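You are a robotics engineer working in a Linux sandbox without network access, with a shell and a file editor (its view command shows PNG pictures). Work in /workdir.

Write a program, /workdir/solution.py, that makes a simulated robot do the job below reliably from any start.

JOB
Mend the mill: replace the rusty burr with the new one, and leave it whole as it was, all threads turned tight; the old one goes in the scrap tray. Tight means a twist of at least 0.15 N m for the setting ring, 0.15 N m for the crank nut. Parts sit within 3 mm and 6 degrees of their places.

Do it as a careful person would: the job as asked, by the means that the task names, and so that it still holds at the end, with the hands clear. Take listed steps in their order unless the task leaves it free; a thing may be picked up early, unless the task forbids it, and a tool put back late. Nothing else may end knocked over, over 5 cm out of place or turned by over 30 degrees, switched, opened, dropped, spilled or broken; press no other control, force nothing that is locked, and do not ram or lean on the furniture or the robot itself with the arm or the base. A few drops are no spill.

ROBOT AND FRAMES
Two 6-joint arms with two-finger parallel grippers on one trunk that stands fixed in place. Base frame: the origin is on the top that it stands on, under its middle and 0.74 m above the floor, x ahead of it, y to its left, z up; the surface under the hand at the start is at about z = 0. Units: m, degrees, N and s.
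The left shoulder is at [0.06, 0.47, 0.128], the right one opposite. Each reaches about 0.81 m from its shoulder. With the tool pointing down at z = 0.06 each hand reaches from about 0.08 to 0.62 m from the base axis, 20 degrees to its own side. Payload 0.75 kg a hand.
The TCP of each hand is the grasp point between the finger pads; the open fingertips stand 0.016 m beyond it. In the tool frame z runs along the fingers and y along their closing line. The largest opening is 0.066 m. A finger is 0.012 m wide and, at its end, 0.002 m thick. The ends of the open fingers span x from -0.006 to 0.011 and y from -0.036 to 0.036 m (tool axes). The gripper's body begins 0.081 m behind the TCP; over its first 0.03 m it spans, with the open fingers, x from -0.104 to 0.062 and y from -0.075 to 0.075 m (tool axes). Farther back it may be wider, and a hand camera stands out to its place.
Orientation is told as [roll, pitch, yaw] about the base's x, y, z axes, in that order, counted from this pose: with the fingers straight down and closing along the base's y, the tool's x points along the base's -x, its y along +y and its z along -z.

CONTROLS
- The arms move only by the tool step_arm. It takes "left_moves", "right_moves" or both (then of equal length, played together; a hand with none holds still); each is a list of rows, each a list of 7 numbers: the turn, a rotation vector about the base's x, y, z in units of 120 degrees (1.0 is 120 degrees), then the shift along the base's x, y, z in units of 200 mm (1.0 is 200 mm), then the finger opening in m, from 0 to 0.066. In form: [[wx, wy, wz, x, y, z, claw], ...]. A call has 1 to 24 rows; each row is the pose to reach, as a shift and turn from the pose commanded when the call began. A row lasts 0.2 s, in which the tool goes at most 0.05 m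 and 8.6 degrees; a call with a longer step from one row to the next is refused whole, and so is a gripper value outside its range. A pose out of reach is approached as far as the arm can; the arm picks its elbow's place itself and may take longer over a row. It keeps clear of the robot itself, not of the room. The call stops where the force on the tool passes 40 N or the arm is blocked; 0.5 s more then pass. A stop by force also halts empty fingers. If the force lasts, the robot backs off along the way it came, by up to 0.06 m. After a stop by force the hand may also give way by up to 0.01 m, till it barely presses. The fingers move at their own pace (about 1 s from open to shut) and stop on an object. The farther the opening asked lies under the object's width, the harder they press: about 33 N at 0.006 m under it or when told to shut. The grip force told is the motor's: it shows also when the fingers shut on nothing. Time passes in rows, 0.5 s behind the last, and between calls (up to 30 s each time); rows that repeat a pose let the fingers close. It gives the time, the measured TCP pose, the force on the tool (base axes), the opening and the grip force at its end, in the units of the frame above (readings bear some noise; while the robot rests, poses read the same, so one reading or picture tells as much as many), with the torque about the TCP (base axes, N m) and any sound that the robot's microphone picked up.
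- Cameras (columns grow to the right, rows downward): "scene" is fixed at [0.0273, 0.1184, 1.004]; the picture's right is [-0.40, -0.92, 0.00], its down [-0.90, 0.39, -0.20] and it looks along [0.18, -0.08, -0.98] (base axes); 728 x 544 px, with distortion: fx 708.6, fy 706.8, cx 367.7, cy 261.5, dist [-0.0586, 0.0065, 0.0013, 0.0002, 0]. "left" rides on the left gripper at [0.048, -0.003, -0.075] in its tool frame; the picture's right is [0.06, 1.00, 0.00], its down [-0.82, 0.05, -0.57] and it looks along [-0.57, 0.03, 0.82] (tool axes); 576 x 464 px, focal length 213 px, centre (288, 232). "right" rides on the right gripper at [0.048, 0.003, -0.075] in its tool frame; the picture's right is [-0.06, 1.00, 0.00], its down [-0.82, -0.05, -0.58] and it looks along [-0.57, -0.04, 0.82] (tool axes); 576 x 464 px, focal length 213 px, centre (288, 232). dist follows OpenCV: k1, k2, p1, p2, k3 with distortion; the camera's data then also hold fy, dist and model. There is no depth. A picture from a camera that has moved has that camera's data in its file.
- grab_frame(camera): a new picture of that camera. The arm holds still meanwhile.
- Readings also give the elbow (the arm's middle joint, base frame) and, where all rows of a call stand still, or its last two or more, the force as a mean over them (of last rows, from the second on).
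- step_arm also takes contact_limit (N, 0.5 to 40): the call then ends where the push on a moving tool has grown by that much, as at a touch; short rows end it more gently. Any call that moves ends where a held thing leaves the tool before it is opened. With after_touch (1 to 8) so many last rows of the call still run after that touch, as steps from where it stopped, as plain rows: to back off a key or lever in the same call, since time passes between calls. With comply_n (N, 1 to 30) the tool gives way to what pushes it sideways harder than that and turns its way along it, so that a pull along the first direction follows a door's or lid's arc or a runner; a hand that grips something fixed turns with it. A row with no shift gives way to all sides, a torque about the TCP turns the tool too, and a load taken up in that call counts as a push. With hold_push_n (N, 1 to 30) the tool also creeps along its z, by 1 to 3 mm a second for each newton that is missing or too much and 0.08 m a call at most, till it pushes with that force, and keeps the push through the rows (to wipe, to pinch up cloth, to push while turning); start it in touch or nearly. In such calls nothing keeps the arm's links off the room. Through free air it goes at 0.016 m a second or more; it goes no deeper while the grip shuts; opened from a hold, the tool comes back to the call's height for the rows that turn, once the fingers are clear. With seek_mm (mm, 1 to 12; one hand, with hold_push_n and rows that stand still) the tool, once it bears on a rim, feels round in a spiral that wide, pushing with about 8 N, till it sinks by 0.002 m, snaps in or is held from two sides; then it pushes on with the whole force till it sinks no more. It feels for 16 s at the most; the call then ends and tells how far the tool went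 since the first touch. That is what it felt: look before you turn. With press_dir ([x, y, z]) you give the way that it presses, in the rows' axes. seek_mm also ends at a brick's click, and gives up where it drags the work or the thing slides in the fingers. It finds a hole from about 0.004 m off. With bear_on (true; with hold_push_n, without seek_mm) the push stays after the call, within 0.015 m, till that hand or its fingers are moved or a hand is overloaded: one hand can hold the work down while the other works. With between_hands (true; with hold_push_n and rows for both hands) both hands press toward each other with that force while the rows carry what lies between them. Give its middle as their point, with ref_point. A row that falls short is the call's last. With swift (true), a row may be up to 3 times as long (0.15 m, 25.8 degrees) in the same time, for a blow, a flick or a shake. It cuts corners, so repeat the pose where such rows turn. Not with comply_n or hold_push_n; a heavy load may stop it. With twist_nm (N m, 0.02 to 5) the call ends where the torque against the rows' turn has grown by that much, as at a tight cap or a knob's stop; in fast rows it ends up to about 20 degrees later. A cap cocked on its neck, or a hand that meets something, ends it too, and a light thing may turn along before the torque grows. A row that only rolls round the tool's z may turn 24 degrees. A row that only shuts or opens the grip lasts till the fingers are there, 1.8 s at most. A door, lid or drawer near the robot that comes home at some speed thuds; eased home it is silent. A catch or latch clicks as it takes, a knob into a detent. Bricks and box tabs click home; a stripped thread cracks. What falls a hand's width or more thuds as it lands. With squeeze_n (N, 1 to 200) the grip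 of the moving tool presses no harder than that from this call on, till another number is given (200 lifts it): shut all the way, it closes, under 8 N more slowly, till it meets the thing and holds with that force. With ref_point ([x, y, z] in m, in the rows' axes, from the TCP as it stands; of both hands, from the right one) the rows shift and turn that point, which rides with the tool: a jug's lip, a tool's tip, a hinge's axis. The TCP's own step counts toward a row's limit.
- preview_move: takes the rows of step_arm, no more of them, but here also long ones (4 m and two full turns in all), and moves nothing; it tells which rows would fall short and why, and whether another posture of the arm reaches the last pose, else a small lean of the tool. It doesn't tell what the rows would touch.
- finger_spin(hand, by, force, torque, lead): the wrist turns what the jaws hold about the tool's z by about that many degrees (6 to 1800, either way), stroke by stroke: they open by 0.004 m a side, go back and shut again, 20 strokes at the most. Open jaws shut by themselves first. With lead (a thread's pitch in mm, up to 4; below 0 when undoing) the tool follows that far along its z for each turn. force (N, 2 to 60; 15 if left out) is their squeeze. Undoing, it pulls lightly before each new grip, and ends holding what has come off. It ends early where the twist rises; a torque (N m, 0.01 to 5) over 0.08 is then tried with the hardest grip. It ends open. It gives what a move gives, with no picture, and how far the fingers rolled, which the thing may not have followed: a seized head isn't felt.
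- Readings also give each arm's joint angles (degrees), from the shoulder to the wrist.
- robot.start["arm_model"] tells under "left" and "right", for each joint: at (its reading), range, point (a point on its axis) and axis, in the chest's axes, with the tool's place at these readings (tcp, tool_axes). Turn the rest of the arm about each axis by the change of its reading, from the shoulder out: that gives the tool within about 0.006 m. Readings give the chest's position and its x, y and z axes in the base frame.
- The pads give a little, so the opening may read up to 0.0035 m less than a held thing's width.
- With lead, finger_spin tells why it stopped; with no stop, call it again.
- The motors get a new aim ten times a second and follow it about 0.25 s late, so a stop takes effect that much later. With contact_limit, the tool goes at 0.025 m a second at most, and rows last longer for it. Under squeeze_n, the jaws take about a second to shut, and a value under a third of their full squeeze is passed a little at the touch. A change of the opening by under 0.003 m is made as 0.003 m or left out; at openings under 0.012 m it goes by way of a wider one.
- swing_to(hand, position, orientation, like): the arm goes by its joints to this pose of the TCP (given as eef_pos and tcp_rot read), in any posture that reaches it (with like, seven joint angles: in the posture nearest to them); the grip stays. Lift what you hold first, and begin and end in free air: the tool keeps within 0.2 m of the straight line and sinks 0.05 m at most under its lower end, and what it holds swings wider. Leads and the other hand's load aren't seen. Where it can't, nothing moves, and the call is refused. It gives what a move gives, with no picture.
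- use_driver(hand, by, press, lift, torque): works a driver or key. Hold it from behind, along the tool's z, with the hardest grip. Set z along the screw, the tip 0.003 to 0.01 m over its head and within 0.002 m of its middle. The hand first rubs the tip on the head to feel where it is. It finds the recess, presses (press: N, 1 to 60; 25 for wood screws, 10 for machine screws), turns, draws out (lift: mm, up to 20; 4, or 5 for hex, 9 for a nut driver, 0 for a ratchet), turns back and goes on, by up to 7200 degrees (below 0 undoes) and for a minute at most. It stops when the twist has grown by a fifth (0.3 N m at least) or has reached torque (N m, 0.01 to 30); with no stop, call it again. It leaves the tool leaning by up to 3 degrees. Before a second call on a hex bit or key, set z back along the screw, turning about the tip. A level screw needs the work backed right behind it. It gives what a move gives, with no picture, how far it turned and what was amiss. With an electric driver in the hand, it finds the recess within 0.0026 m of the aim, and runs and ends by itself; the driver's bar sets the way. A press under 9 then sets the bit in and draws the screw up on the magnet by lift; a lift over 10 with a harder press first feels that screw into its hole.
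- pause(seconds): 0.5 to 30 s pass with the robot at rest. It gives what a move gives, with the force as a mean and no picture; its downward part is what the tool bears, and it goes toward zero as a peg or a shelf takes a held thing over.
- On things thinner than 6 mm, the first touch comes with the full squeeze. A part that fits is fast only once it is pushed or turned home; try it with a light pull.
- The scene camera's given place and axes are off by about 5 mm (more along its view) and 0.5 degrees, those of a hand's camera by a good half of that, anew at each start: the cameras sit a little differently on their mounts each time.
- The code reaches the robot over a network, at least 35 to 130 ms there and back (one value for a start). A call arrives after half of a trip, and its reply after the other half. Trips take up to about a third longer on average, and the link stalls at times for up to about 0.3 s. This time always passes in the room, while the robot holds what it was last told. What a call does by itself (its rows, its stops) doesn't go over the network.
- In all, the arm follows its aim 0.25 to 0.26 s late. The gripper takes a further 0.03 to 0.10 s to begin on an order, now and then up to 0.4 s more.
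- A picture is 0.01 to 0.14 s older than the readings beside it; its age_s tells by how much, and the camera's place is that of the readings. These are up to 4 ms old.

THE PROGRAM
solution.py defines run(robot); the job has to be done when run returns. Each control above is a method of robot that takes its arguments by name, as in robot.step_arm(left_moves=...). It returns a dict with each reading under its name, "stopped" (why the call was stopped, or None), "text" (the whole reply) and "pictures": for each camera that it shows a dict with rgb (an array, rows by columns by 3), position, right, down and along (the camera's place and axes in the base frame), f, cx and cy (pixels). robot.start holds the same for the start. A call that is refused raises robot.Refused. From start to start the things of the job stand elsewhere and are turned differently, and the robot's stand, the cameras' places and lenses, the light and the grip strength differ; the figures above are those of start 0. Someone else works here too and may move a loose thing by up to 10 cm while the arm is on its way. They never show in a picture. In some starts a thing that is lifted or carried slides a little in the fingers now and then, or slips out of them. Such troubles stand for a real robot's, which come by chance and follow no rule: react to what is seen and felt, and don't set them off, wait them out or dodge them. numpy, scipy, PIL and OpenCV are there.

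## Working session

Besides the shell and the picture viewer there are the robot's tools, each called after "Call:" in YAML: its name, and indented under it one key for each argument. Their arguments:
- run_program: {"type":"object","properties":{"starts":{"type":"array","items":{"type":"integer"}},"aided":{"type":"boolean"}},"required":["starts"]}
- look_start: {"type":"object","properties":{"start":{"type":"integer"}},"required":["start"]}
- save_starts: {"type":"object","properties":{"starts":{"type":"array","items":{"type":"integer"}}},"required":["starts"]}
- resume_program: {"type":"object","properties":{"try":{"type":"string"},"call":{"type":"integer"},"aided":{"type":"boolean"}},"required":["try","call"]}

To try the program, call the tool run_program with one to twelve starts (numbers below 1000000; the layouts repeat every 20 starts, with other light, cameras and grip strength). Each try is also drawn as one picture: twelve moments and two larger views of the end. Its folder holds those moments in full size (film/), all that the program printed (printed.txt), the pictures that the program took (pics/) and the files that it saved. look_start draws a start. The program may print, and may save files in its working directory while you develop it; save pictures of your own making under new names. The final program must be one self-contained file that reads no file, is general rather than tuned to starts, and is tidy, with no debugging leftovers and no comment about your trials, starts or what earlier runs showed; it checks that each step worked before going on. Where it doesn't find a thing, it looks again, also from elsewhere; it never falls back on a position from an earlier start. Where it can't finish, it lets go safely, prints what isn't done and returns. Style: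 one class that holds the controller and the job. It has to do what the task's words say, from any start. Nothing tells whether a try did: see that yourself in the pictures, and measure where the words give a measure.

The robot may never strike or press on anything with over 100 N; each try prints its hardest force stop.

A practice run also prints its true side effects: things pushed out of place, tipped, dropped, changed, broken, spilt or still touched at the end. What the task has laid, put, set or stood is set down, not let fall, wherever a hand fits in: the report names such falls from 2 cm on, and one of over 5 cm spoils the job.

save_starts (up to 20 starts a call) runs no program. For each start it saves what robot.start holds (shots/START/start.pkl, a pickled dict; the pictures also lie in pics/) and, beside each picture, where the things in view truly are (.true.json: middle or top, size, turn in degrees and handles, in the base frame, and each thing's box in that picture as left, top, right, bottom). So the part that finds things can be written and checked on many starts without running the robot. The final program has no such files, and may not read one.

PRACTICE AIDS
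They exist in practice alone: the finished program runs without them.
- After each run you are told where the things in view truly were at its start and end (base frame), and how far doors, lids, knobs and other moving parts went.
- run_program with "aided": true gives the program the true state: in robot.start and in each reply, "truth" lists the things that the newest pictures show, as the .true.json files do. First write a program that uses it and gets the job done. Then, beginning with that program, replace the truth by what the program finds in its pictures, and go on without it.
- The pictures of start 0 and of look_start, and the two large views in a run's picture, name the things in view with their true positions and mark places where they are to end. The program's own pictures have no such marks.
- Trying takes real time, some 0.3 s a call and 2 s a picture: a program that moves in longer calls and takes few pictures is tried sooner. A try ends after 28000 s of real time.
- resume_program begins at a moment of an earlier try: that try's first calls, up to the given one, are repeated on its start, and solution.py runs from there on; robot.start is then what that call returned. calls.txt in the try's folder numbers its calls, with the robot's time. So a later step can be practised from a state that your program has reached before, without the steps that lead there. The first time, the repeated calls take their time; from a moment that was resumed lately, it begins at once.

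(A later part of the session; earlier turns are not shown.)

```bash
cd /workdir; cat src/p3_vision.py src/p4_find.py
```

```text
    # ---- outlines and edges

    @staticmethod
    def project(view, points):
        """The pixels at which a view shows points of the base frame."""
        local = (points - view['pose'][:3, 3]) @ view['pose'][:3, :3]
        depth = np.maximum(local[..., 2], 2 * MM)
        x, y = local[..., 0] / depth, local[..., 1] / depth
        if view['dist'] is not None:
            k1, k2, p1, p2, k3 = view['dist']
            r2 = x * x + y * y
            gain = 1 + r2 * (k1 + r2 * (k2 + r2 * k3))
            x, y = (x * gain + 2 * p1 * x * y + p2 * (r2 + 2 * x * x),
                    y * gain + 2 * p2 * x * y + p1 * (r2 + 2 * y * y))
        return np.stack([x, y], -1) * view['focal'] + view['centre']

    @staticmethod
    def back_project(view, pixels, height):
        """The points at this height that a view shows at these pixels."""
        flat = (np.reshape(pixels, (-1, 1, 2)) - view['centre']) / view['focal']
        if view['dist'] is not None:
            flat = cv2.undistortPoints(flat, np.eye(3), np.array(view['dist']))
        rays = np.c_[flat[:, 0], np.ones(len(flat))] @ view['pose'][:3, :3].T
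        eye = view['pose'][:3, 3]
        return eye + rays * ((height - eye[2]) / np.minimum(rays[:, 2], -1e-3))[:, None]

    def hull(self, view, points):
        """A convex solid's outline in a view: its corners, their pixels and the sides' outward normals."""
        pixels = self.project(view, points)
        order = cv2.convexHull(pixels.astype(np.float32), returnPoints=False)[:, 0]
        sides = np.roll(pixels[order], -1, 0) - pixels[order]
        normals = sides[:, ::-1] * (1, -1) / (np.hypot(*sides.T)[:, None] + 1e-9)
        return order, pixels[order], normals

    @staticmethod
    def outside(hull, pixels):
        """How far pixels lie outside a hull; below zero they are in it."""
        _, corners, normals = hull
        return (pixels @ normals.T - (corners * normals).sum(1)).max(1)

    def outline(self, view, shape, pose):
        """Samples along the edges that a view should show: points of the shape, normals and contrasts."""
        hulls = [self.hull(view, apply(pose, corners)) for _, _, corners in shape]
        size = np.array(view['image'].shape[1::-1])
        samples = []
        for index, (colour, contrast, corners) in enumerate(shape):
            if contrast is HIDING:
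                continue
            order, pixels, normals = hulls[index]
            along = np.r_[0, np.cumsum(np.hypot(*(np.roll(pixels, -1, 0) - pixels).T))]
            marks = np.interp(np.arange(0.5, along[-1], max(1.5, along[-1] / 250)), along, np.arange(len(along)))
            side, share = marks.astype(int), (marks % 1)[:, None]
            points = corners[order[side]] * (1 - share) + corners[np.roll(order, -1)[side]] * share
            pixels = self.project(view, apply(pose, points))
            shown = ((pixels > 4) & (pixels < size - 5)).all(1)
            for other, hull in enumerate(hulls):
                if other != index and shape[other][0] == colour:
                    shown &= self.outside(hull, pixels) > -0.3
                elif other > index:
                    shown &= self.outside(hull, pixels) > 1.2
            for hull in view['covered']:
                shown &= self.outside(hull, pixels) > 1.5
            samples.append(np.c_[points, normals[side], np.full(len(side), contrast)][shown])
        samples = np.concatenate(samples)
        return samples[:, :3], samples[:, 3:5], samples[:, 5]

    @staticmethod
    def edges(view, pixels, normals, contrasts, reach):
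        """The nearest clear edge along each normal: its pixel, and whether there is one."""
        steps = np.arange(-reach - 1.5, reach + 1.51, 0.25)
        lines = pixels[:, None] + steps[:, None] * normals[:, None]
        across = normals[:, None, ::-1] * (-1, 1)
        colours = sum(cv2.remap(view['image'], (lines + side * across).astype(np.float32), None, cv2.INTER_LINEAR,
                                borderMode=cv2.BORDER_REPLICATE) for side in (-1, 0, 1)) / 3
        change = colours[:, 6:] - colours[:, :-6]
        strength = np.where(contrasts[:, None] == ANY, np.sqrt((change ** 2).mean(2)),
                            contrasts[:, None] * change.mean(2))
        relative = strength / (colours[:, 3:-3].mean(2) + 25)
        steps, rows = steps[3:-3], np.arange(len(pixels))
        peaks = (strength[:, 2:-2] >= strength[:, :-4]) & (strength[:, 2:-2] >= strength[:, 4:])
        best = (relative[:, 2:-2] * peaks * np.exp(-0.4 * (steps[2:-2] / reach) ** 2)).argmax(1) + 2
        before, top, after = (strength[rows, best + shift] for shift in (-2, 0, 2))
        offset = steps[best] + np.clip(0.25 * (before - after) / np.minimum(before - 2 * top + after, -1e-6), -0.5, 0.5)
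        return pixels + offset[:, None] * normals, peaks[rows, best - 2] & (relative[rows, best] > 0.06)

    def fit(self, views, shape, guess, spread, reaches=(4, 3, 2, 1.5), start=None):
        """Fit a shape to the edges in some views, given the guess's covariance in the shape's axes.

        Returns the pose, the share of the outline that lies on edges, and the pose's covariance.
        """
        prior = np.linalg.inv(spread)
        six = np.zeros(6) if start is None else gap(guess, start)
        for reach in reaches:
            found, total = [], 0
            for view in views:
                pose = guess @ twist(six)
                points, normals, contrasts = self.outline(view, shape, pose)
                if len(points):
                    pixels, clear = self.edges(view, self.project(view, apply(pose, points)), normals, contrasts, reach)
                    found.append((view, points[clear], normals[clear], pixels[clear]))
                    total += len(points)
            if total < 15:
                return guess, 0.0, spread

            def misses(change):
                moved = guess @ twist(change)
                return np.concatenate([((self.project(view, apply(moved, points)) - pixels) * normals).sum(1)
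                                       for view, points, normals, pixels in found])

            miss = misses(six)
            slope = np.stack([(misses(six + step) - miss) / 1e-5 for step in np.eye(6) * 1e-5], 1)
            for scale in (reach, reach / 2, reach / 3, reach / 4, reach / 4):
                weighted = slope.T / (1 + (miss / scale) ** 2) / 0.7 ** 2
                information = prior + weighted @ slope
                change = -np.linalg.solve(information, weighted @ miss + prior @ six)
                six, miss = six + change, miss + slope @ change
            matched = (np.abs(miss) < 0.7).sum()
        return guess @ twist(six), matched / total, np.linalg.inv(information)

    @staticmethod
    def edge_fields(view, blur):
        """A view's edge directions as complex numbers: signed by brightness, and unsigned at twice the angle."""
        if blur not in view['fields']:
            image = cv2.GaussianBlur(np.log(view['image'] + 25), (0, 0), blur)
            slope = (cv2.Sobel(image, -1, 1, 0) + 1j * cv2.Sobel(image, -1, 0, 1)) / 8 * blur
            signed = slope.mean(2)
            view['fields'][blur] = np.stack([signed / (np.abs(signed) + 0.04),
                                             (slope ** 2).mean(2) / ((np.abs(slope) ** 2).mean(2) + 0.03 ** 2)])
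        return view['fields'][blur]

    def scan(self, view, shape, guess, span, turns=(0.0,), blur=1.0):
        """Slide and turn a shape over the level round a guess; returns (score, pose) of each tile, the best first."""
        fields = self.edge_fields(view, blur)
        step = blur * np.linalg.norm(guess[:3, 3] - view['pose'][:3, 3]) / view['focal'][0]
        tiles = int(np.ceil(span / (10 * step)))
        middles = (np.arange(tiles) * 2 + 1 - tiles) * span / tiles
        ticks = np.arange(-(span / tiles // step), span / tiles // step + 1) * step
        shifts = np.stack(np.meshgrid(ticks, ticks, 0.0), -1).reshape(-1, 3)
        results = [(0.0, guess)]
        for start in (frame(x, y) @ guess @ frame(yaw=turn) for x in middles for y in middles for turn in turns):
            points, normals, contrasts = self.outline(view, shape, start)
            if len(points) < 15:
                continue
            points, normals, contrasts = (item[::1 + len(item) // 150] for item in (points, normals, contrasts))
            pixels = self.project(view, apply(start, points) + shifts[:, None]).round().astype(int)
            ways = normals[:, 0] - 1j * normals[:, 1]
            seen = fields[(contrasts == ANY).astype(int), pixels[..., 1].clip(0, fields.shape[1] - 1),
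                          pixels[..., 0].clip(0, fields.shape[2] - 1)]
            scores = (seen * np.where(contrasts == ANY, ways ** 2, ways * contrasts)).real.sum(1) / (len(ways) + 8)
            results.append((scores.max(), frame(*shifts[scores.argmax()]) @ start))
        return sorted(results, key=lambda result: -result[0])

    # ---- looking

    @staticmethod
    def camera_pose(picture):
        """A camera's pose as its picture tells it."""
        pose = frame(*picture['position'])
        axes = np.array([picture['right'], picture['down'], picture['along']])
        pose[:3, :3] = Rotation.from_matrix(axes.T).as_matrix()
        return pose

    def look(self, camera):
        """Take a picture; returns a view."""
        picture = self.robot.grab_frame(camera=camera)['pictures'][camera]
        view = {'camera': camera, 'image': picture['rgb'].astype(np.float32), 'dist': picture.get('dist'),
                'focal': np.array([picture['f'], picture.get('fy', picture['f'])]),
                'centre': np.array([picture['cx'], picture['cy']]) - 0.5,
                'pose': frame(*self.scene_shift) @ self.camera_pose(picture), 'covered': [], 'fields': {}}
        if camera in SIDE:
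            told = self.camera_pose(picture) @ np.linalg.inv(self.mount[camera])
            view['motors'] = self.solve(camera, told, self.motors(camera))
            view['width'] = self.reading[camera + '_width']
            self.place_camera(view)
        return view

    def true_camera(self, view, calibration):
        """Where the hand's camera truly was for a view."""
        hand = view['camera']
        return (self.true_pose(hand, view['motors'], calibration) @ self.mount[hand]
                @ twist(calibration[ARM_VALUES[hand]][9:]))

    def place_camera(self, view):
        """Give a hand's view its calibrated pose, and the outlines of the fingers that cover it."""
        view['tool'] = self.true_pose(view['camera'], view['motors'], self.calibration)
        view['pose'] = self.true_camera(view, self.calibration)
        view['covered'] = [self.hull(view, apply(view['tool'], (FINGER + (0, view['width'] / 2, 0)) * (1, side, 1)))
                           for side in (-1, 1)]

    def behind(self, view, things):
        """A view in which these things, given as (name, pose), cover what lies behind them."""
        hulls = [self.hull(view, apply(pose, corners)) for name, pose in things for _, _, corners in SHAPES[name]]
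        return {**view, 'covered': view['covered'] + hulls}

    def mill(self, calibration=None):
        """The mill's pose."""
        x, y, yaw = (self.calibration if calibration is None else calibration)[MILL_VALUES]
        return frame(x, y, 0.0, yaw)

    def seat(self, name):
        """A part's pose in the mill."""
        return self.mill() @ frame(z=SEAT[name], yaw=self.crank_turn if name == 'crank' else 0.0)

    def mill_view(self, view):
        """A view with everything covered that stands in front of the mill's box and bowl."""
        things = [(name, self.seat(name)) for name in self.mounted]
        if self.held.get(view['camera']):
            name, in_hand = self.held[view['camera']]
            things.append((name, view['tool'] @ in_hand))
        return self.behind(view, things)

    def track_mill(self, view, shift=1 * MM, turn=1 * DEG):
        """Refine the mill's pose and the arm's calibration from a hand's view; tells whether the mill showed.

        The shift and turn say how far the mill may have gone since it was last seen.
        """
        hand, mill = view['camera'], self.mill()
        drift = np.zeros(33)
        drift[ARM_VALUES[hand]], drift[MILL_VALUES] = 0.01 * ARM_SPREAD, (shift, shift, turn)
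        spread = self.spread + np.diag(drift ** 2)
        slope = np.zeros((6, 33))
        for index in np.flatnonzero(np.r_[drift[:30], 1, 1, 1]):
            other = self.calibration + 1e-5 * np.eye(33)[index]
            slope[:, index] = gap(mill, view['pose'] @ np.linalg.solve(self.true_camera(view, other),
                                                                       self.mill(other))) / 1e-5
        joints = slope[:, ARM_VALUES[hand]][:, :6]
        expected = (slope @ spread @ slope.T + joints @ joints.T * (0.03 * DEG) ** 2
                    + np.diag(np.repeat([0.15 * MM, 0.05 * DEG], 3) ** 2))
        shown = self.mill_view(view)
        span = 3 * np.sqrt(expected[0, 0] + expected[1, 1]) + 3 * MM
        turns = np.arange(-(3 * turn // (3 * DEG)), 3 * turn // (3 * DEG) + 1) * 3 * DEG
        guess = self.scan(shown, SHAPES['mill'], mill, span, turns, blur=2.0 if span > 0.015 else 1.0)[0][1]
        loose = expected + np.diag(np.repeat([1 * MM, 0.3 * DEG], 3) ** 2)
        rough = self.fit([shown], SHAPES['mill'], guess, loose, (8, 6, 4, 3) if span > 0.015 else (3, 2))[0]
        pose, quality, after = self.fit([shown], SHAPES['mill'], mill, expected, (2, 1.5), start=rough)
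        surprise = gap(mill, pose) @ np.linalg.solve(expected, gap(mill, pose))
        self.note('mill', view, pose, quality, surprise=surprise)
        if quality < 0.55 or surprise > 80:
            return False
        gain = spread @ slope.T @ np.linalg.inv(expected)
        self.calibration = self.calibration + gain @ gap(mill, pose)
        self.spread = spread - gain @ (expected - after) @ gain.T
        self.place_camera(view)
        return True

    def watch_mill(self, hand):
        """Look at the mill from where the hand is and follow it if it has moved; returns the view."""
        view = self.look(hand)
        if not (self.track_mill(view, 2 * MM, 3 * DEG) or self.track_mill(view, 0.03, 8 * DEG)):
            raise RuntimeError('the mill is not where it was')
        return view

    def calibrate(self, hand):
        """Look at the mill from several sides, till the arm knows where its tool truly is."""
        good = 0
        for height, back, roll, lean, sway in ((0.25, 0.02, 0, 0, 0), (0.23, 0.0, 110, 0, 0), (0.22, 0.05, 0, 25, 0),
                                               (0.23, 0.0, -110, 0, 0), (0.23, 0.02, -30, 10, 20),
                                               (0.23, 0.02, 30, 10, -20), (0.20, 0.16, 0, 0, 0), (0.22, 0.0, 0, 0, 0)):
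            above = frame(*self.mill()[:2, 3], height, self.bearing(hand, self.mill()))
            pose = self.reachable(hand, above @ twist([-back, 0, 0, sway * DEG, -lean * DEG, 0])
                                  @ frame(yaw=roll * DEG) @ FINGERS_DOWN)
            self.move(hand, pose, rest=1)
            good += self.track_mill(self.look(hand), 0.0, 0.0)
        if good < 5:
            raise RuntimeError(f'the {hand} hand does not see the mill well')

    def blobs(self, view, mask, height, least):
        """The places at this height of a mask's patches that cover at least some area, the largest first."""
        _, _, stats, middles = cv2.connectedComponentsWithStats(
            cv2.morphologyEx(mask.astype(np.uint8), cv2.MORPH_OPEN, np.ones((3, 3), np.uint8)))
        places = self.back_project(view, middles, height)
        areas = stats[:, cv2.CC_STAT_AREA] * (np.linalg.norm(places - view['pose'][:3, 3], axis=1) / view['focal'][0]) ** 2
        return [places[index] for index in np.argsort(-areas)
                if index and areas[index] > least and np.abs(places[index, :2] - (0.25, 0)).max() < 0.55][:3]

    def spot(self, view, name):
        """Search a whole view for the mill, the board or the tray by colour and outline; returns its pose or None."""
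        red, green, blue = np.log(cv2.blur(view['image'], (3, 3)) + 10).transpose(2, 0, 1)
        lit = green > np.percentile(green, 40)
        warmth = red - blue - np.median((red - blue)[lit])
        if name == 'mill':
            knobs = self.blobs(view, red - green > 0.75, SEAT['crank'] + KNOB[2], 1e-4)
            guesses = [frame(*knob[:2], 0.0, yaw) @ frame(-KNOB[0]) for knob in knobs for yaw in np.arange(0, 360, 4) * DEG]
        else:
            mask = lit & (warmth < -0.15) if name == 'board' else green - red - np.median((green - red)[lit]) > 0.2
            places = self.blobs(view, mask, 0.01, 0.012 if name == 'board' else 0.003)
            guesses = [frame(*place[:2], 0.0, yaw) for place in places for yaw in np.arange(0, 180, 4) * DEG]
        scores = [self.scan(view, SHAPES[name], guess, 0.008 if name == 'mill' else 0.025, blur=2.0)[0] for guess in guesses]
        if not scores:
            return None
        guess = max(scores, key=lambda result: result[0])[1]
        spread = np.diag([0.01, 0.01, 0.005, 0.5 * DEG, 0.5 * DEG, 4 * DEG]) ** 2
        pose, quality, _ = self.fit([view], SHAPES[name], guess, spread, (5, 3, 2))
        self.note(name, view, pose, quality)
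        return frame(*pose[:2, 3], 0.0, heading(pose)) if quality > 0.45 else None

    def ground(self, point):
        """The height of what lies under a point: the board, the tray's floor or the table."""
        for name, half, height in (('board', (0.11, 0.09), BOARD_TOP), ('tray', (0.055, 0.045), TRAY_FLOOR)):
            if (np.abs(np.linalg.solve(self.standing[name], np.r_[point[:2], 0, 1])[:2]) < half).all():
                return height
        return 0.0

    def search(self, view, name, guess, span, turns=(0.0,)):
        """The likeliest places of a standing part round a guess, as (score, pose), the best first."""
        found = []
        for score, pose in self.scan(view, SHAPES[name], guess, span, turns)[:8]:
            spread = np.diag([2 * MM, 2 * MM, 4 * MM, 3 * DEG, 3 * DEG, 5 * DEG]) ** 2
            pose, quality, _ = self.fit([view], SHAPES[name], pose, spread, (2, 1.5))
            found.append((score * quality, pose))
        return sorted(found, key=lambda result: -result[0])
```

```bash
cd /workdir; cat src/p5_job.py; cat dev/devtail.py dev/mk.sh dev/t1.py
```

```text
    # ---- room for the hand

    @staticmethod
    def posts_of(name, pose):
        """The upright posts (x, y, radius, top) that stand for a thing."""
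        posts = np.reshape(POSTS[name], (-1, 4)) * MM
        return np.insert(apply(pose, posts[:, [0, 1, 3]]), 2, posts[:, 2], axis=1)

    def obstacles(self, without=None):
        """The posts of the robot's trunk and of everything that stands around."""
        things = {**self.standing, 'mill': self.mill(), **{name: self.seat(name) for name in self.mounted}}
        return np.vstack([(0, 0, 0.03, 1.0)] + [self.posts_of(*thing) for thing in things.items() if thing[0] != without])

    @staticmethod
    def room(pose, opening, posts):
        """The least sideways gap between the hand at a pose and the posts."""
        x, y, z = apply(np.linalg.inv(pose), np.c_[posts[:, :2], np.minimum(posts[:, 3], pose[2, 3] + 0.12)]).T
        up = FINGERTIP - z
        body = up > 0.085
        beyond = np.maximum(np.where(body, -0.104, -0.006 - 0.2 * up) - x, x - np.where(body, 0.062, 0.011 + 0.2 * up))
        beside = np.abs(y) - np.where(body, 0.075, opening / 2 + 0.003 + 0.5 * up)
        return (np.hypot(beyond.clip(0), beside.clip(0)) - posts[:, 2])[up > -0.005].min()

    def free_spot(self, hand, name):
        """The pose on the board that leaves the held part and the hand the most room."""
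        board, posts, best = self.standing['board'], self.obstacles(), (-1.0, None)
        for x in np.arange(-0.08, 0.081, 0.01):
            for y in np.arange(-0.06, 0.061, 0.01):
                place = board @ frame(x, y, BOARD_TOP)
                if not 0.2 < np.linalg.norm(place[:2, 3] - self.shoulder(hand)[:2]) < 0.5 or \
                        np.linalg.norm(place[:2, 3] - self.mill()[:2, 3]) < 0.18:
                    continue
                for roll in np.arange(-120, 121, 30) * DEG:
                    pose = frame(*place[:3, 3], self.bearing(hand, place) + roll)
                    own = self.posts_of(name, pose)
                    if (np.abs(apply(np.linalg.inv(board), own[:, [0, 1, 3]])[:, :2]) > (0.085, 0.065)).any():
                        continue
                    apart = np.linalg.norm(own[:, None, :2] - posts[:, :2], axis=2) - own[:, 2:3] - posts[:, 2]
                    space = min(apart.min(), self.room(self.tool_for(hand, pose), WIDTH[name] + 0.016, posts), 0.03)
                    score = space + 0.04 * np.hypot(x, y) - 0.002 * abs(roll)
                    if score > best[0]:
                        best = score, pose
        if best[0] < 0.004:
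            raise RuntimeError(f'the board has no room for the {name}')
        return best[1]

    # ---- finding things

    def views_around(self):
        """Views of the table, first by the scene camera and then by the hands from more and more places."""
        for hand in SIDE:
            self.park(hand)
        yield self.look('scene')
        for hand in ('right', 'left'):
            for x, y in ((0.28, 0.26), (0.28, 0.08), (0.16, 0.2)):
                self.move(hand, self.pointing_down((x, -SIDE[hand] * y, 0.26), 0.0), rest=1)
                yield self.look(hand)
            self.park(hand)

    def survey(self):
        """Find the mill, the board and the tray, calibrate the right arm, and find the new burr."""
        found = {}
        for view in self.views_around():
            for name in {'mill', 'board', 'tray'} - set(found):
                pose = self.spot(view, name)
                if pose is not None:
                    found[name] = pose
            if len(found) == 3:
                break
        else:
            raise RuntimeError('the mill, the board or the tray is not to be seen')
        self.park('left')
        self.calibration[MILL_VALUES] = *found['mill'][:2, 3], heading(found['mill'])
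        self.calibrate('right')
        shift = self.mill()[:3, 3] - found['mill'][:3, 3]
        self.scene_shift = self.scene_shift + shift
        self.standing = {name: frame(*shift) @ found[name] for name in ('board', 'tray')}
        self.find('new burr', self.standing['board'], 0.24)

    def find(self, name, around, span):
        """Search for a part that stands somewhere round a place, with the arms out of the way."""
        turns = np.arange(0, 360, 5) * DEG if name == 'crank' else (0.0,)
        others = np.array([pose[:2, 3] for other, pose in self.standing.items() if other in SEAT and other != name]
                          + [self.mill()[:2, 3]])
        for view in self.views_around():
            for score, pose in self.search(view, name, frame(*around[:2, 3], BOARD_TOP), span, turns):
                if score > 0.22 and np.linalg.norm(others - pose[:2, 3], axis=1).min() > 0.015:
                    self.note(name, view, pose, score)
                    self.standing[name] = frame(*pose[:2, 3], self.ground(pose[:3, 3]), heading(pose))
                    return
        raise RuntimeError(f'the {name} is not to be seen')

    def still_there(self, name, views):
        """Whether one of the views shows a standing part about where it was."""
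        scores = [self.search(view, name, self.standing[name], 0.012)[0][0] for view in views]
        self.note('there ' + name, views[0], self.standing[name], max(scores), scores=scores)
        return max(scores) > 0.15

    def inspect(self, hand, name, yaw):
        """Look at a standing part from two sides and measure its pose; tells whether it was there."""
        guess, views = self.standing[name], []
        top = np.array([0, 0, POSTS[name][-1][3] * MM if name != 'crank' else 0.012])
        roll = wrap(yaw - self.bearing(hand, guess))
        weights, target = np.diag([0, 0, 0.01]), apply(guess, top) * (0, 0, 0.01)
        for height, turn in ((0.11, -np.copysign(150 * DEG, roll)), (guess[2, 3] + GRASP[name] + 0.035, 0.0)):
            pose = self.pointing_down((*guess[:2, 3], height), yaw + turn)
            if views:
                self.move(hand, frame(z=0.11 - height) @ pose, pose, rest=1)
            else:
                self.travel(hand, pose)
            view = self.look(hand)
            score, seen = self.search(view, name, guess, 0.012 if views else 0.025,
                                      np.arange(-4, 5) * 3 * DEG if name == 'crank' else (0.0,))[0]
            self.note('inspect ' + name, view, seen, score)
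            if score < 0.15:
                return False
            views.append(view)
            ray = apply(seen, top) - view['pose'][:3, 3]
            across = np.eye(3) - np.outer(ray, ray) / (ray @ ray)
            weights, target = weights + across, target + across @ view['pose'][:3, 3]
            guess = frame(*(np.linalg.solve(weights, target) - top), heading(seen))
        tilt = 8 * DEG if name == 'new burr' else 2 * DEG
        spread = self.about(top[2], [2 * MM, 2 * MM, 3 * MM, tilt, tilt, 3 * DEG])
        self.standing[name], quality, _ = self.fit(views, SHAPES[name], guess, spread, (6, 4, 3, 2, 1.5))
        self.note('inspected ' + name, views[1], self.standing[name], quality, views=views)
        return quality > 0.35

    @staticmethod
    def about(height, spreads):
        """The covariance of a part's pose, from the spreads of its shift and its turn about a point of its axis."""
        lever = np.eye(6)
        lever[0, 4], lever[1, 3] = -height, height
        return lever @ np.diag(spreads) ** 2 @ lever.T

    # ---- holding things

    def tool_for(self, hand, pose):
        """The tool pose that puts the held part at a pose."""
        return self.reachable(hand, pose @ np.linalg.inv(self.held[hand][1]), pose[:3, 3])

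    def held_pose(self, hand):
        """Where the held part is now."""
        return self.tool(hand) @ self.held[hand][1]

    def lean_for(self, hand, name, yaw):
        """The lean with which a part has to be held, so that the arm can lift it over the shaft's tip."""
        point = (*self.mill()[:2, 3], SHAFT_TOP + 0.010 + GRASP[name])
        way = np.sign(np.cos(yaw - self.bearing(hand, self.mill())))
        leans = np.arange(0, 25) * DEG * way
        return next((lean for lean in leans if self.stretch(hand, self.pointing_down(point, yaw, lean)) <= REACH), leans[-1])

    def grasp(self, name, pose, yaw, lean):
        """The tool pose that grips a part with the hand turned to a yaw."""
        return pose @ self.pointing_down((0, 0, GRASP[name]), yaw - heading(pose), lean)

    def shut_on(self, hand, name, squeeze):
        """Shut the fingers and check by their opening that the part is between them."""
        self.fingers(hand, 0.0, squeeze_n=squeeze)
        self.check_width(hand, name)

    def check_width(self, hand, name):
        """Raise unless the fingers stand as far apart as the part is wide."""
        if abs(self.reading[hand + '_width'] - WIDTH[name]) > 0.0035:
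            raise RuntimeError(f'the {name} is not between the fingers')

    def take_hold(self, hand, name, pose):
        """Note that the fingers have a part that was at a pose; the pads have centred it."""
        upright = self.tool(hand) @ FINGERS_DOWN
        if name != 'crank':
            pose = pose @ frame(yaw=heading(upright) - heading(pose))
        self.held[hand] = name, FINGERS_DOWN @ twist(gap(upright, pose) * (1, 0, 1, 0, 1, 1))
        self.standing.pop(name, None)
        if name in self.mounted:
            self.mounted.remove(name)

    def check_hold(self, hand, view):
        """Measure how the held part sits in the fingers."""
        name, in_hand = self.held[hand]
        self.check_width(hand, name)
        spread = self.about(GRASP[name], [1.5 * MM, 0.3 * MM, 1.0 * MM, 0.7 * DEG, 1.5 * DEG, 3 * DEG])
        pose, quality, _ = self.fit([view], SHAPES[name], view['tool'] @ in_hand, spread)
        self.note('held ' + name, view, pose, quality, change=gap(view['tool'] @ in_hand, pose))
        if quality > 0.4:
            self.held[hand] = name, np.linalg.solve(view['tool'], pose)

    def let_go(self, hand):
        """Ease the arm where it is, open the fingers a little and draw them up."""
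        name, _ = self.held[hand]
        self.aim[hand] = self.motors(hand)
        self.fingers(hand, WIDTH[name] + 0.016)
        self.held[hand] = None
        self.rise(hand, self.tool(hand)[2, 3] + 0.04)

    def pick_up(self, hand, name):
        """Take a standing part, held so that it can go onto the shaft."""
        lean = self.lean_for(hand, name, heading(self.mill()) if name == 'crank' else self.bearing(hand, self.mill()))
        opening = WIDTH[name] + 0.018
        self.fingers(hand, OPEN)
        for _ in range(3):
            pose, posts = self.standing[name], self.obstacles(name)
            bearing = self.bearing(hand, pose)
            yaw = heading(pose) if name == 'crank' else bearing + max(
                np.arange(-135, 136, 15) * DEG, key=lambda roll: min(
                    self.room(self.grasp(name, pose, bearing + roll, lean), opening, posts), 0.02) - 0.001 * abs(roll))
            if self.inspect(hand, name, yaw):
                break
            self.find(name, pose, 0.13)
        else:
            raise RuntimeError(f'the {name} does not stay where it was seen')
        pose = self.standing[name]
        grasp = self.grasp(name, pose, heading(pose) if name == 'crank' else yaw, lean)
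        self.fingers(hand, opening)
        above = frame(z=0.02) @ grasp
        self.move(hand, above)
        self.settle(hand, above, 1 * MM)
        self.move(hand, *self.line(above, grasp), pace=0.01)
        self.settle(hand, grasp)
        self.shut_on(hand, name, SQUEEZE[name])
        self.take_hold(hand, name, pose)
        self.rise(hand, 0.115)
        self.check_hold(hand, self.look(hand))

    def put_down(self, hand, name):
        """Stand the held part on the board, or the rusty burr in the tray, and see that it stands there."""
        for _ in range(3):
            if name == 'rusty burr':
                tray = self.standing['tray']
                pose = frame(*tray[:2, 3], TRAY_FLOOR, self.bearing(hand, tray))
            else:
                pose = self.free_spot(hand, name)
            self.travel(hand, self.tool_for(hand, frame(z=0.065) @ pose))
            views = [self.look(hand), self.look('scene')]
            self.check_hold(hand, views[0])
            moved = [other for other in self.standing if other in SEAT and name != 'rusty burr'
                     and not self.still_there(other, views)]
            if not moved:
                break
            for other in moved:
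                self.find(other, self.standing[other], 0.13)
        above, below = (self.tool_for(hand, frame(z=height) @ pose) for height in (0.015, -0.004))
        self.move(hand, *self.line(self.tool(hand), above), pace=0.02)
        self.move(hand, *self.line(above, below), pace=0.005, rest=1)
        pose = self.held_pose(hand)
        self.note('down ' + name, None, pose, 0)
        self.standing[name] = frame(*pose[:2, 3], self.ground(pose[:3, 3]), heading(pose))
        self.let_go(hand)
        self.still_there(name, [self.look(hand)])

    # ---- the shaft

    def on_shaft(self, hand, height, offset=(0.0, 0.0)):
        """The tool pose that puts the held part's foot on the shaft's axis at a height."""
        name, _ = self.held[hand]
        yaw = heading(self.seat(name)) if name == 'crank' else heading(self.held_pose(hand))
        return self.tool_for(hand, frame(*self.mill()[:2, 3], height, yaw) @ frame(*offset))

    def slide(self, hand, end, offset=(0.0, 0.0)):
        """Move the held part along the shaft to a height, or till it lags; returns its foot's height."""
        foot = self.held_pose(hand)[2, 3]
        heights = np.linspace(foot, end, 2 + int(abs(end - foot) / 0.006))[1:]
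        for first in range(0, len(heights), 2):
            stride = heights[first:first + 2]
            self.move(hand, *(self.on_shaft(hand, height, offset) for height in stride), pace=0.005)
            foot = self.held_pose(hand)[2, 3]
            self.note('slide', None, self.held_pose(hand), 0, goal=stride[-1], hand=hand)
            if abs(foot - stride[-1]) > 0.006:
                break
        return foot

    def look_at_crank(self, view):
        """Measure how far the crank on the mill is turned from its place."""
        shown = self.behind(view, [('nut', self.seat('nut'))] if 'nut' in self.mounted else [])
        guess = self.scan(shown, SHAPES['crank'], self.mill() @ frame(z=SEAT['crank']), 1 * MM, np.arange(-16, 17) * DEG)[0][1]
        spread = np.diag([0.5 * MM, 0.5 * MM, 1 * MM, 1 * DEG, 4 * DEG, 2 * DEG]) ** 2
        pose, quality, _ = self.fit([shown], SHAPES['crank'], frame(*self.seat('crank')[:3, 3], heading(guess)), spread)
        self.note('crank', view, pose, quality)
        if quality < 0.3:
            raise RuntimeError('the crank does not show on the mill')
        self.crank_turn = wrap(heading(pose) - heading(self.mill()))
        return pose

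    def hover(self, hand, yaw=None):
        """Go over the mill with the fingers open and look at it; returns the view."""
< truncated lines 284-285 >
...mill()) if yaw is None else yaw
        self.travel(hand, self.reachable(hand, self.pointing_down((*self.mill()[:2, 3], 0.205), yaw)))
        return self.watch_mill(hand)

    def grip_in_mill(self, hand, name):
        """Grip the crank, the spring or the burr where it sits."""
        view = self.hover(hand, heading(self.mill()) if name == 'crank' else None)
        if name == 'crank':
            self.look_at_crank(view)
        yaw = heading(self.seat(name)) if name == 'crank' else self.bearing(hand, self.mill())
        lean = self.lean_for(hand, name, yaw)
        self.fingers(hand, WIDTH[name] + 0.016)
        grasp = self.grasp(name, self.seat(name), yaw, lean)
        above = self.reachable(hand, frame(z=0.19 - grasp[2, 3]) @ grasp)
        self.move(hand, above)
        self.settle(hand, above, 1 * MM)
        self.move(hand, *self.line(above, grasp), pace=0.012)
        self.watch_mill(hand)
        self.settle(hand, self.grasp(name, self.seat(name), yaw, lean))
        self.shut_on(hand, name, SQUEEZE[name])
        self.take_hold(hand, name, self.seat(name))

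    def lift_off(self, hand):
        """Draw the held part up off the shaft."""
        self.slide(hand, SHAFT_TOP + 0.010)
        self.check_hold(hand, self.watch_mill(hand))

    def slip_on(self, hand, name):
        """Put the held part over the shaft's tip and down to its seat, or to the start of its thread."""
        rest = SEAT[name] + PITCH.get(name, 0.0) * self.thread_length.get(name, 0.0) / (2 * np.pi)
        self.crank_turn = 0.0 if name == 'crank' else self.crank_turn
        yaw = heading(self.mill()) if name == 'crank' else self.bearing(hand, self.mill())
        self.travel(hand, self.tool_for(hand, frame(*self.mill()[:2, 3], SHAFT_TOP + 0.018, yaw)))
        for offset in np.array([(0, 0), (0, 0), (1.5, 0), (-1.5, 0), (0, 1.5), (0, -1.5), (3, 0), (-3, 0)]) * MM:
            self.check_hold(hand, self.watch_mill(hand))
            above = self.on_shaft(hand, SHAFT_TOP + 0.005, offset)
            self.move(hand, above)
            self.settle(hand, above)
            if self.slide(hand, rest - 0.004, offset) < rest + 0.004:
                break
            self.slide(hand, SHAFT_TOP + 0.010, offset)
        else:
            raise RuntimeError(f'the {name} does not go onto the shaft')
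        self.mounted.append(name)
        self.let_go(hand)

    # ---- threads

    def wrist_roll(self, hand):
        """How far the hand is turned anticlockwise from the middle of its range."""
        return -SIDE[hand] * self.aim[hand][5]

    def torque(self, hand):
        """The twist that the tool feels, anticlockwise seen from above."""
        return self.reading[hand + '_torque'][2]

    def grip_thread(self, hand, name, unscrewed, roll, squeeze):
        """Take a new grip on the nut or the ring, which is so far unscrewed, with the wrist at a roll."""
        def grasp(higher):
            height = SEAT[name] + PITCH[name] * unscrewed / (2 * np.pi) + GRASP[name] + higher
            yaw = self.bearing(hand, self.mill()) + self.wrist_roll(hand)
            return self.reachable(hand, self.pointing_down((*self.mill()[:2, 3], height), yaw))

        self.aim[hand] = self.motors(hand)
        self.fingers(hand, WIDTH[name] + 0.016)
        self.move(hand, *self.line(self.tool(hand), grasp(0.005)), pace=0.012)
        self.roll(hand, roll - self.wrist_roll(hand))
        self.watch_mill(hand)
        self.settle(hand, grasp(0.0))
        self.shut_on(hand, name, squeeze)

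    def shift_aim(self, hand, height):
        """Let the arm aim a little higher or lower; against something firm, it pushes about 1 N a millimetre."""
        pose = self.true_pose(hand, self.aim[hand], self.calibration)
        self.aim[hand] = self.solve(hand, frame(z=height) @ self.chain(hand, self.aim[hand])[0], self.aim[hand])

    def unscrew(self, hand, name):
        """Undo the nut or the ring stroke by stroke, till it jumps off the end of its thread."""
        self.hover(hand)
        turned = 0.0
        for stroke in range(14):
            self.grip_thread(hand, name, turned, -ROLL_LIMIT, SQUEEZE[name] if stroke else 200)
            if not stroke:
                self.shift_aim(hand, -0.010)
                for _ in range(4):
                    self.roll(hand, 15 * DEG)
                    self.note('break', None, None, 0, hand=hand)
                self.shift_aim(hand, 0.010)
                turned += 60 * DEG
            while self.wrist_roll(hand) < ROLL_LIMIT - 5 * DEG:
                step, level = min(64 * DEG, ROLL_LIMIT - self.wrist_roll(hand)), self.tool(hand)[2, 3]
                self.shift_aim(hand, PITCH[name] * step / (2 * np.pi))
                self.roll(hand, step)
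                turned += step
                self.note('undo', None, None, 0, hand=hand, turned=turned)
                if self.tool(hand)[2, 3] - level > 0.003:
                    self.thread_length[name] = turned
                    self.take_hold(hand, name, frame(*self.mill()[:2, 3], self.tool(hand)[2, 3] - GRASP[name]))
                    return
        raise RuntimeError(f'the {name} does not come off its thread')

    def screw_down(self, hand, name):
        """Run the nut or the ring down its thread till it seats."""
        left = self.thread_length[name]
        for _ in range(14):
            self.grip_thread(hand, name, max(left, 0.0), ROLL_LIMIT, SQUEEZE[name])
            self.shift_aim(hand, -0.006)
            while self.wrist_roll(hand) > 5 * DEG - ROLL_LIMIT:
                step = min(np.clip(left - 130 * DEG, 10 * DEG, 110 * DEG), self.wrist_roll(hand) + ROLL_LIMIT)
                self.roll(hand, -step)
                left -= step
                self.note('screw', None, None, 0, hand=hand, turned=left)
                if self.torque(hand) > 0.14 and left < np.pi:
                    return
        raise RuntimeError(f'the {name} does not seat')

    def tighten(self, hand, name):
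        """Turn the seated nut or ring tight, bearing down so that the mill stays put."""
        self.grip_thread(hand, name, 0.0, 60 * DEG, 200)
        self.shift_aim(hand, -0.012)
        felt = [0.0]
        for _ in range(40):
            self.roll(hand, -4 * DEG)
            felt.append(self.torque(hand))
            self.note('tighten', None, None, 0, hand=hand)
            if np.mean(felt[-2:]) > 0.30:
                return
        raise RuntimeError(f'the {name} does not get tight')

    def centre_crank(self, hand):
        """Ease the nut back by the few degrees that it has dragged the crank out of line."""
        self.grip_thread(hand, 'nut', 0.0, wrap(heading(self.mill()) - self.bearing(hand, self.mill())), 200)
        self.shift_aim(hand, -0.010)
        for _ in range(14):
            self.look_at_crank(self.watch_mill(hand))
            self.note('centre', None, None, 0, hand=hand, turned=self.crank_turn)
            if self.crank_turn > -2 * DEG:
                break
            self.roll(hand, 3 * DEG)

    def leave_thread(self, hand, name):
        """Open the fingers round the nut or the ring and draw them up."""
        self.aim[hand] = self.motors(hand)
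        self.fingers(hand, WIDTH[name] + 0.016)
        self.rise(hand, 0.205)

    # ---- the job

    def take_off(self, name):
        """Take a part off the mill and set it down."""
        hand = 'left' if name == 'rusty burr' else 'right'
        if hand == 'left':
            self.park('right')
            self.calibrate('left')
        if name in PITCH:
            self.unscrew(hand, name)
        else:
            self.grip_in_mill(hand, name)
        self.lift_off(hand)
        self.put_down(hand, name)
        if hand == 'left':
            self.park('left')

    def put_on(self, name):
        """Fetch a part and put it on the shaft."""
        self.pick_up('right', name)
        self.slip_on('right', name)

    def screw_tight(self, name):
        """Screw the ring or the nut down and tight."""
        self.screw_down('right', name)
        self.tighten('right', name)
        if name == 'nut':
            self.centre_crank('right')
        self.leave_thread('right', name)

    def finish(self):
        """Check the crank and take the hands away."""
        self.look_at_crank(self.hover('right', heading(self.mill())))
        self.park('right')

    def steps(self):
        """The job, step by step: what is done, and the call that does it."""
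        steps = [('find the things', self.survey)]
        steps += [(f'take off the {name}', self.take_off, name) for name in ('nut', 'crank', 'ring', 'spring', 'rusty burr')]
        for name in ('new burr', 'spring', 'ring', 'crank', 'nut'):
            steps.append((f'put on the {name}', self.put_on, name))
            if name in PITCH:
                steps.append((f'screw the {name} tight', self.screw_tight, name))
        return steps + [('check the mill', self.finish)]

    def mend(self):
        """Do the job."""
        for what, action, *arguments in self.steps():
            action(*arguments)


def run(robot):
    MillMender(robot).mend()


# ======== development wrapper
import sys, pickle, glob, traceback, time
np.set_printoptions(precision=1, suppress=True, linewidth=250, sign=' ', floatmode='fixed')
TN = {'new burr': 'new burr', 'rusty burr': 'rusty burr', 'spring': 'mill spring', 'ring': 'setting ring', 'crank': 'mill crank',
      'nut': 'crank nut', 'mill': 'spice mill box', 'board': 'mill parts board', 'tray': 'scrap tray'}
U = np.array([1e3] * 3 + [1 / DEG] * 3)


class Tap:
    def __init__(s, robot, n=0):
        s.r, s.n, s.truth, s.start, s.pics = robot, n, None, robot.start, 0

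    def __getattr__(s, name):
        def f(**k):
            s.n += 1
            r = getattr(s.r, name)(**k)
            if name == 'grab_frame':
                t = r.get('truth'); s.truth = t['things'] if isinstance(t, dict) else t; s.pics += 1
            elif r.get('stopped') or 'sound' in r or any('reach' in x or 'heard' in x for x in r):
                print('   !!', s.n, name, r.get('stopped'), [x for x in r['text'].split('\n') if not x.startswith(('t:', 'left', 'right_', 'chest'))])
            return r
        return f


def true_of(truth, name):
    for x in truth or []:
        if x['name'] == TN.get(name) and 'centre' in x:
            T = frame(*x['centre'][:2], x['foot_top_z'][0], x['yaw'] * DEG)
            return (T @ frame(-.042) if name == 'crank' else T), x['tilt']
    return None, None


class Dev(MillMender):
    notes = []

    def P(s, *a):
        print(f"{s.robot.n:4d} {s.reading['t']:6.1f}", *a)

    def look(s, camera):
        v = MillMender.look(s, camera); v['truth'] = s.robot.truth; v['call'] = s.robot.n; v['pic'] = s.robot.pics
        return v

    def note(s, tag, view, pose, q, **k):
        out = f'{tag}'
        if view is not None:
            out += f" {view['camera'][0]} q{q:.2f}"
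            lite = lambda v: {a: b for a, b in v.items() if a not in ('image', 'fields')}
            s.notes.append(dict(tag=tag, view=lite(view), pose=pose, q=q, views=[lite(v) for v in k.pop('views', [])], cal=s.calibration.copy()))
        if pose is not None:
            out += f' at {pose[:3, 3] * 1e3} y{heading(pose) / DEG:.1f} t{np.arccos(min(1, pose[2, 2])) / DEG:.1f}'
            name = next((n for n in TN if tag.endswith(n)), None)
            if view is not None and name:
                T, tilt = true_of(view['truth'], name)
                if T is not None:
                    e = (pose[:3, 3] - T[:3, 3]) * 1e3
                    M = true_of(view['truth'], 'mill')[0]
                    if name != 'mill' and M is not None and s.calibration[30]: s.gauge = (s.mill()[:3, 3] - M[:3, 3]) * 1e3
                    out += f' err {e}' + (f' ey{wrap(heading(pose) - heading(T)) / DEG:.1f}' if name in ('mill', 'crank') else f" rel {e - getattr(s, 'gauge', 0)}") + f' T{tilt}'
        if 'hand' in k:
            h = k.pop('hand'); t = s.tool(h); r = s.reading
            out += f" tool-mill {(t[:3, 3] - s.mill()[:3, 3]) * 1e3} roll {s.wrist_roll(h) / DEG:.0f} F {r[h + '_contact_force']} Tz {r[h + '_torque'][2]} w {r[h + '_width']} g {r[h + '_grip_force']}"
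            if tag == 'slide': out += f' off {(pose[:2, 3] - s.mill()[:2, 3]) * 1e3}'
        for a, b in k.items():
            out += f' {a} ' + (f'{b * U}' if a == 'change' else f'{b / DEG:.1f}' if a == 'turned' else f'{b * 1e3:.1f}' if a == 'goal' else f'{np.round(b, 2).tolist()}')
        s.P(out)

    def settle(s, hand, pose, tolerance=0.5 * MM):
        n = s.robot.n; e0 = (s.tool(hand)[:3, 3] - pose[:3, 3]) * 1e3
        MillMender.settle(s, hand, pose, tolerance)
        s.P('settle', s.robot.n - n, e0, '->', (s.tool(hand)[:3, 3] - pose[:3, 3]) * 1e3, 'rot %.1f' % (np.abs(gap(s.tool(hand), pose)[3:]).max() / DEG), *(['lead', (s.lead[hand] / DEG * 100).astype(int).tolist()] if getattr(s, 'verbose', 0) else []))

    def calibrate(s, hand):
        MillMender.calibrate(s, hand); v = s.calibration[ARM_VALUES[hand]]
        s.P('cal', np.round(v[:9] / DEG, 2).tolist(), v[9:12] * 1e3, np.round(v[12:] / DEG, 2).tolist(), 'mill', s.calibration[30:] * [1e3, 1e3, 1 / DEG])

    def checkpoint(s, index):
        s.drive('right', [s.command['right']])
        state = {k: v for k, v in s.__dict__.items() if k != 'robot'}; state['reading'] = None
        pickle.dump((index, s.robot.n, state), open(f"ck_{s.reading['t']:.1f}_{s.reading['right_eef_pos'][0]:.4f}.pkl", 'wb'))
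        pickle.dump(s.notes, open('notes.pkl', 'wb'))


def dev(robot, upto=99, cls=Dev):
    sys.stdout = open('log.txt', 'w', buffering=1)
    first = 0
    if 'arm_model' in robot.start and robot.start['t'] < 0.5:
        m = cls(Tap(robot))
    else:
        f = sorted(glob.glob(f"/workdir/runs/*/ck_{robot.start['t']:.1f}_{robot.start['right_eef_pos'][0]:.4f}.pkl"))[0]
        first, n, state = pickle.load(open(f, 'rb'))
        m = cls.__new__(cls); m.__dict__.update(state); m.robot = Tap(robot, n); m.reading = robot.start
    try:
        for index, (what, action, *arguments) in enumerate(m.steps()):
            if first <= index < upto:
                m.P('=====', index, what)
                action(*arguments)
                m.checkpoint(index + 1)
                m.P('CHECKPOINT after', index)
    except Exception:
        traceback.print_exc(file=sys.stdout); print('FAILED', file=sys.stderr)
        try: m.look('scene'); m.look('right')
        except Exception: pass
    pickle.dump(m.notes, open('notes.pkl', 'wb'))
    return m
#!/bin/bash
# mk.sh [devfile]: build solution.py from the parts, optionally with a dev tail
cd /workdir; cat src/p1_head.py src/p2_arm.py src/p3_vision.py src/p4_find.py src/p5_job.py > dev/core.py
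cp dev/core.py solution.py
if [ -n "$1" ]; then cat dev/devtail.py "$1" >> solution.py; fi
python3 -m py_compile solution.py && wc -l solution.py


def run(robot):
    Dev.verbose = 1
    dev(robot, 3)
```

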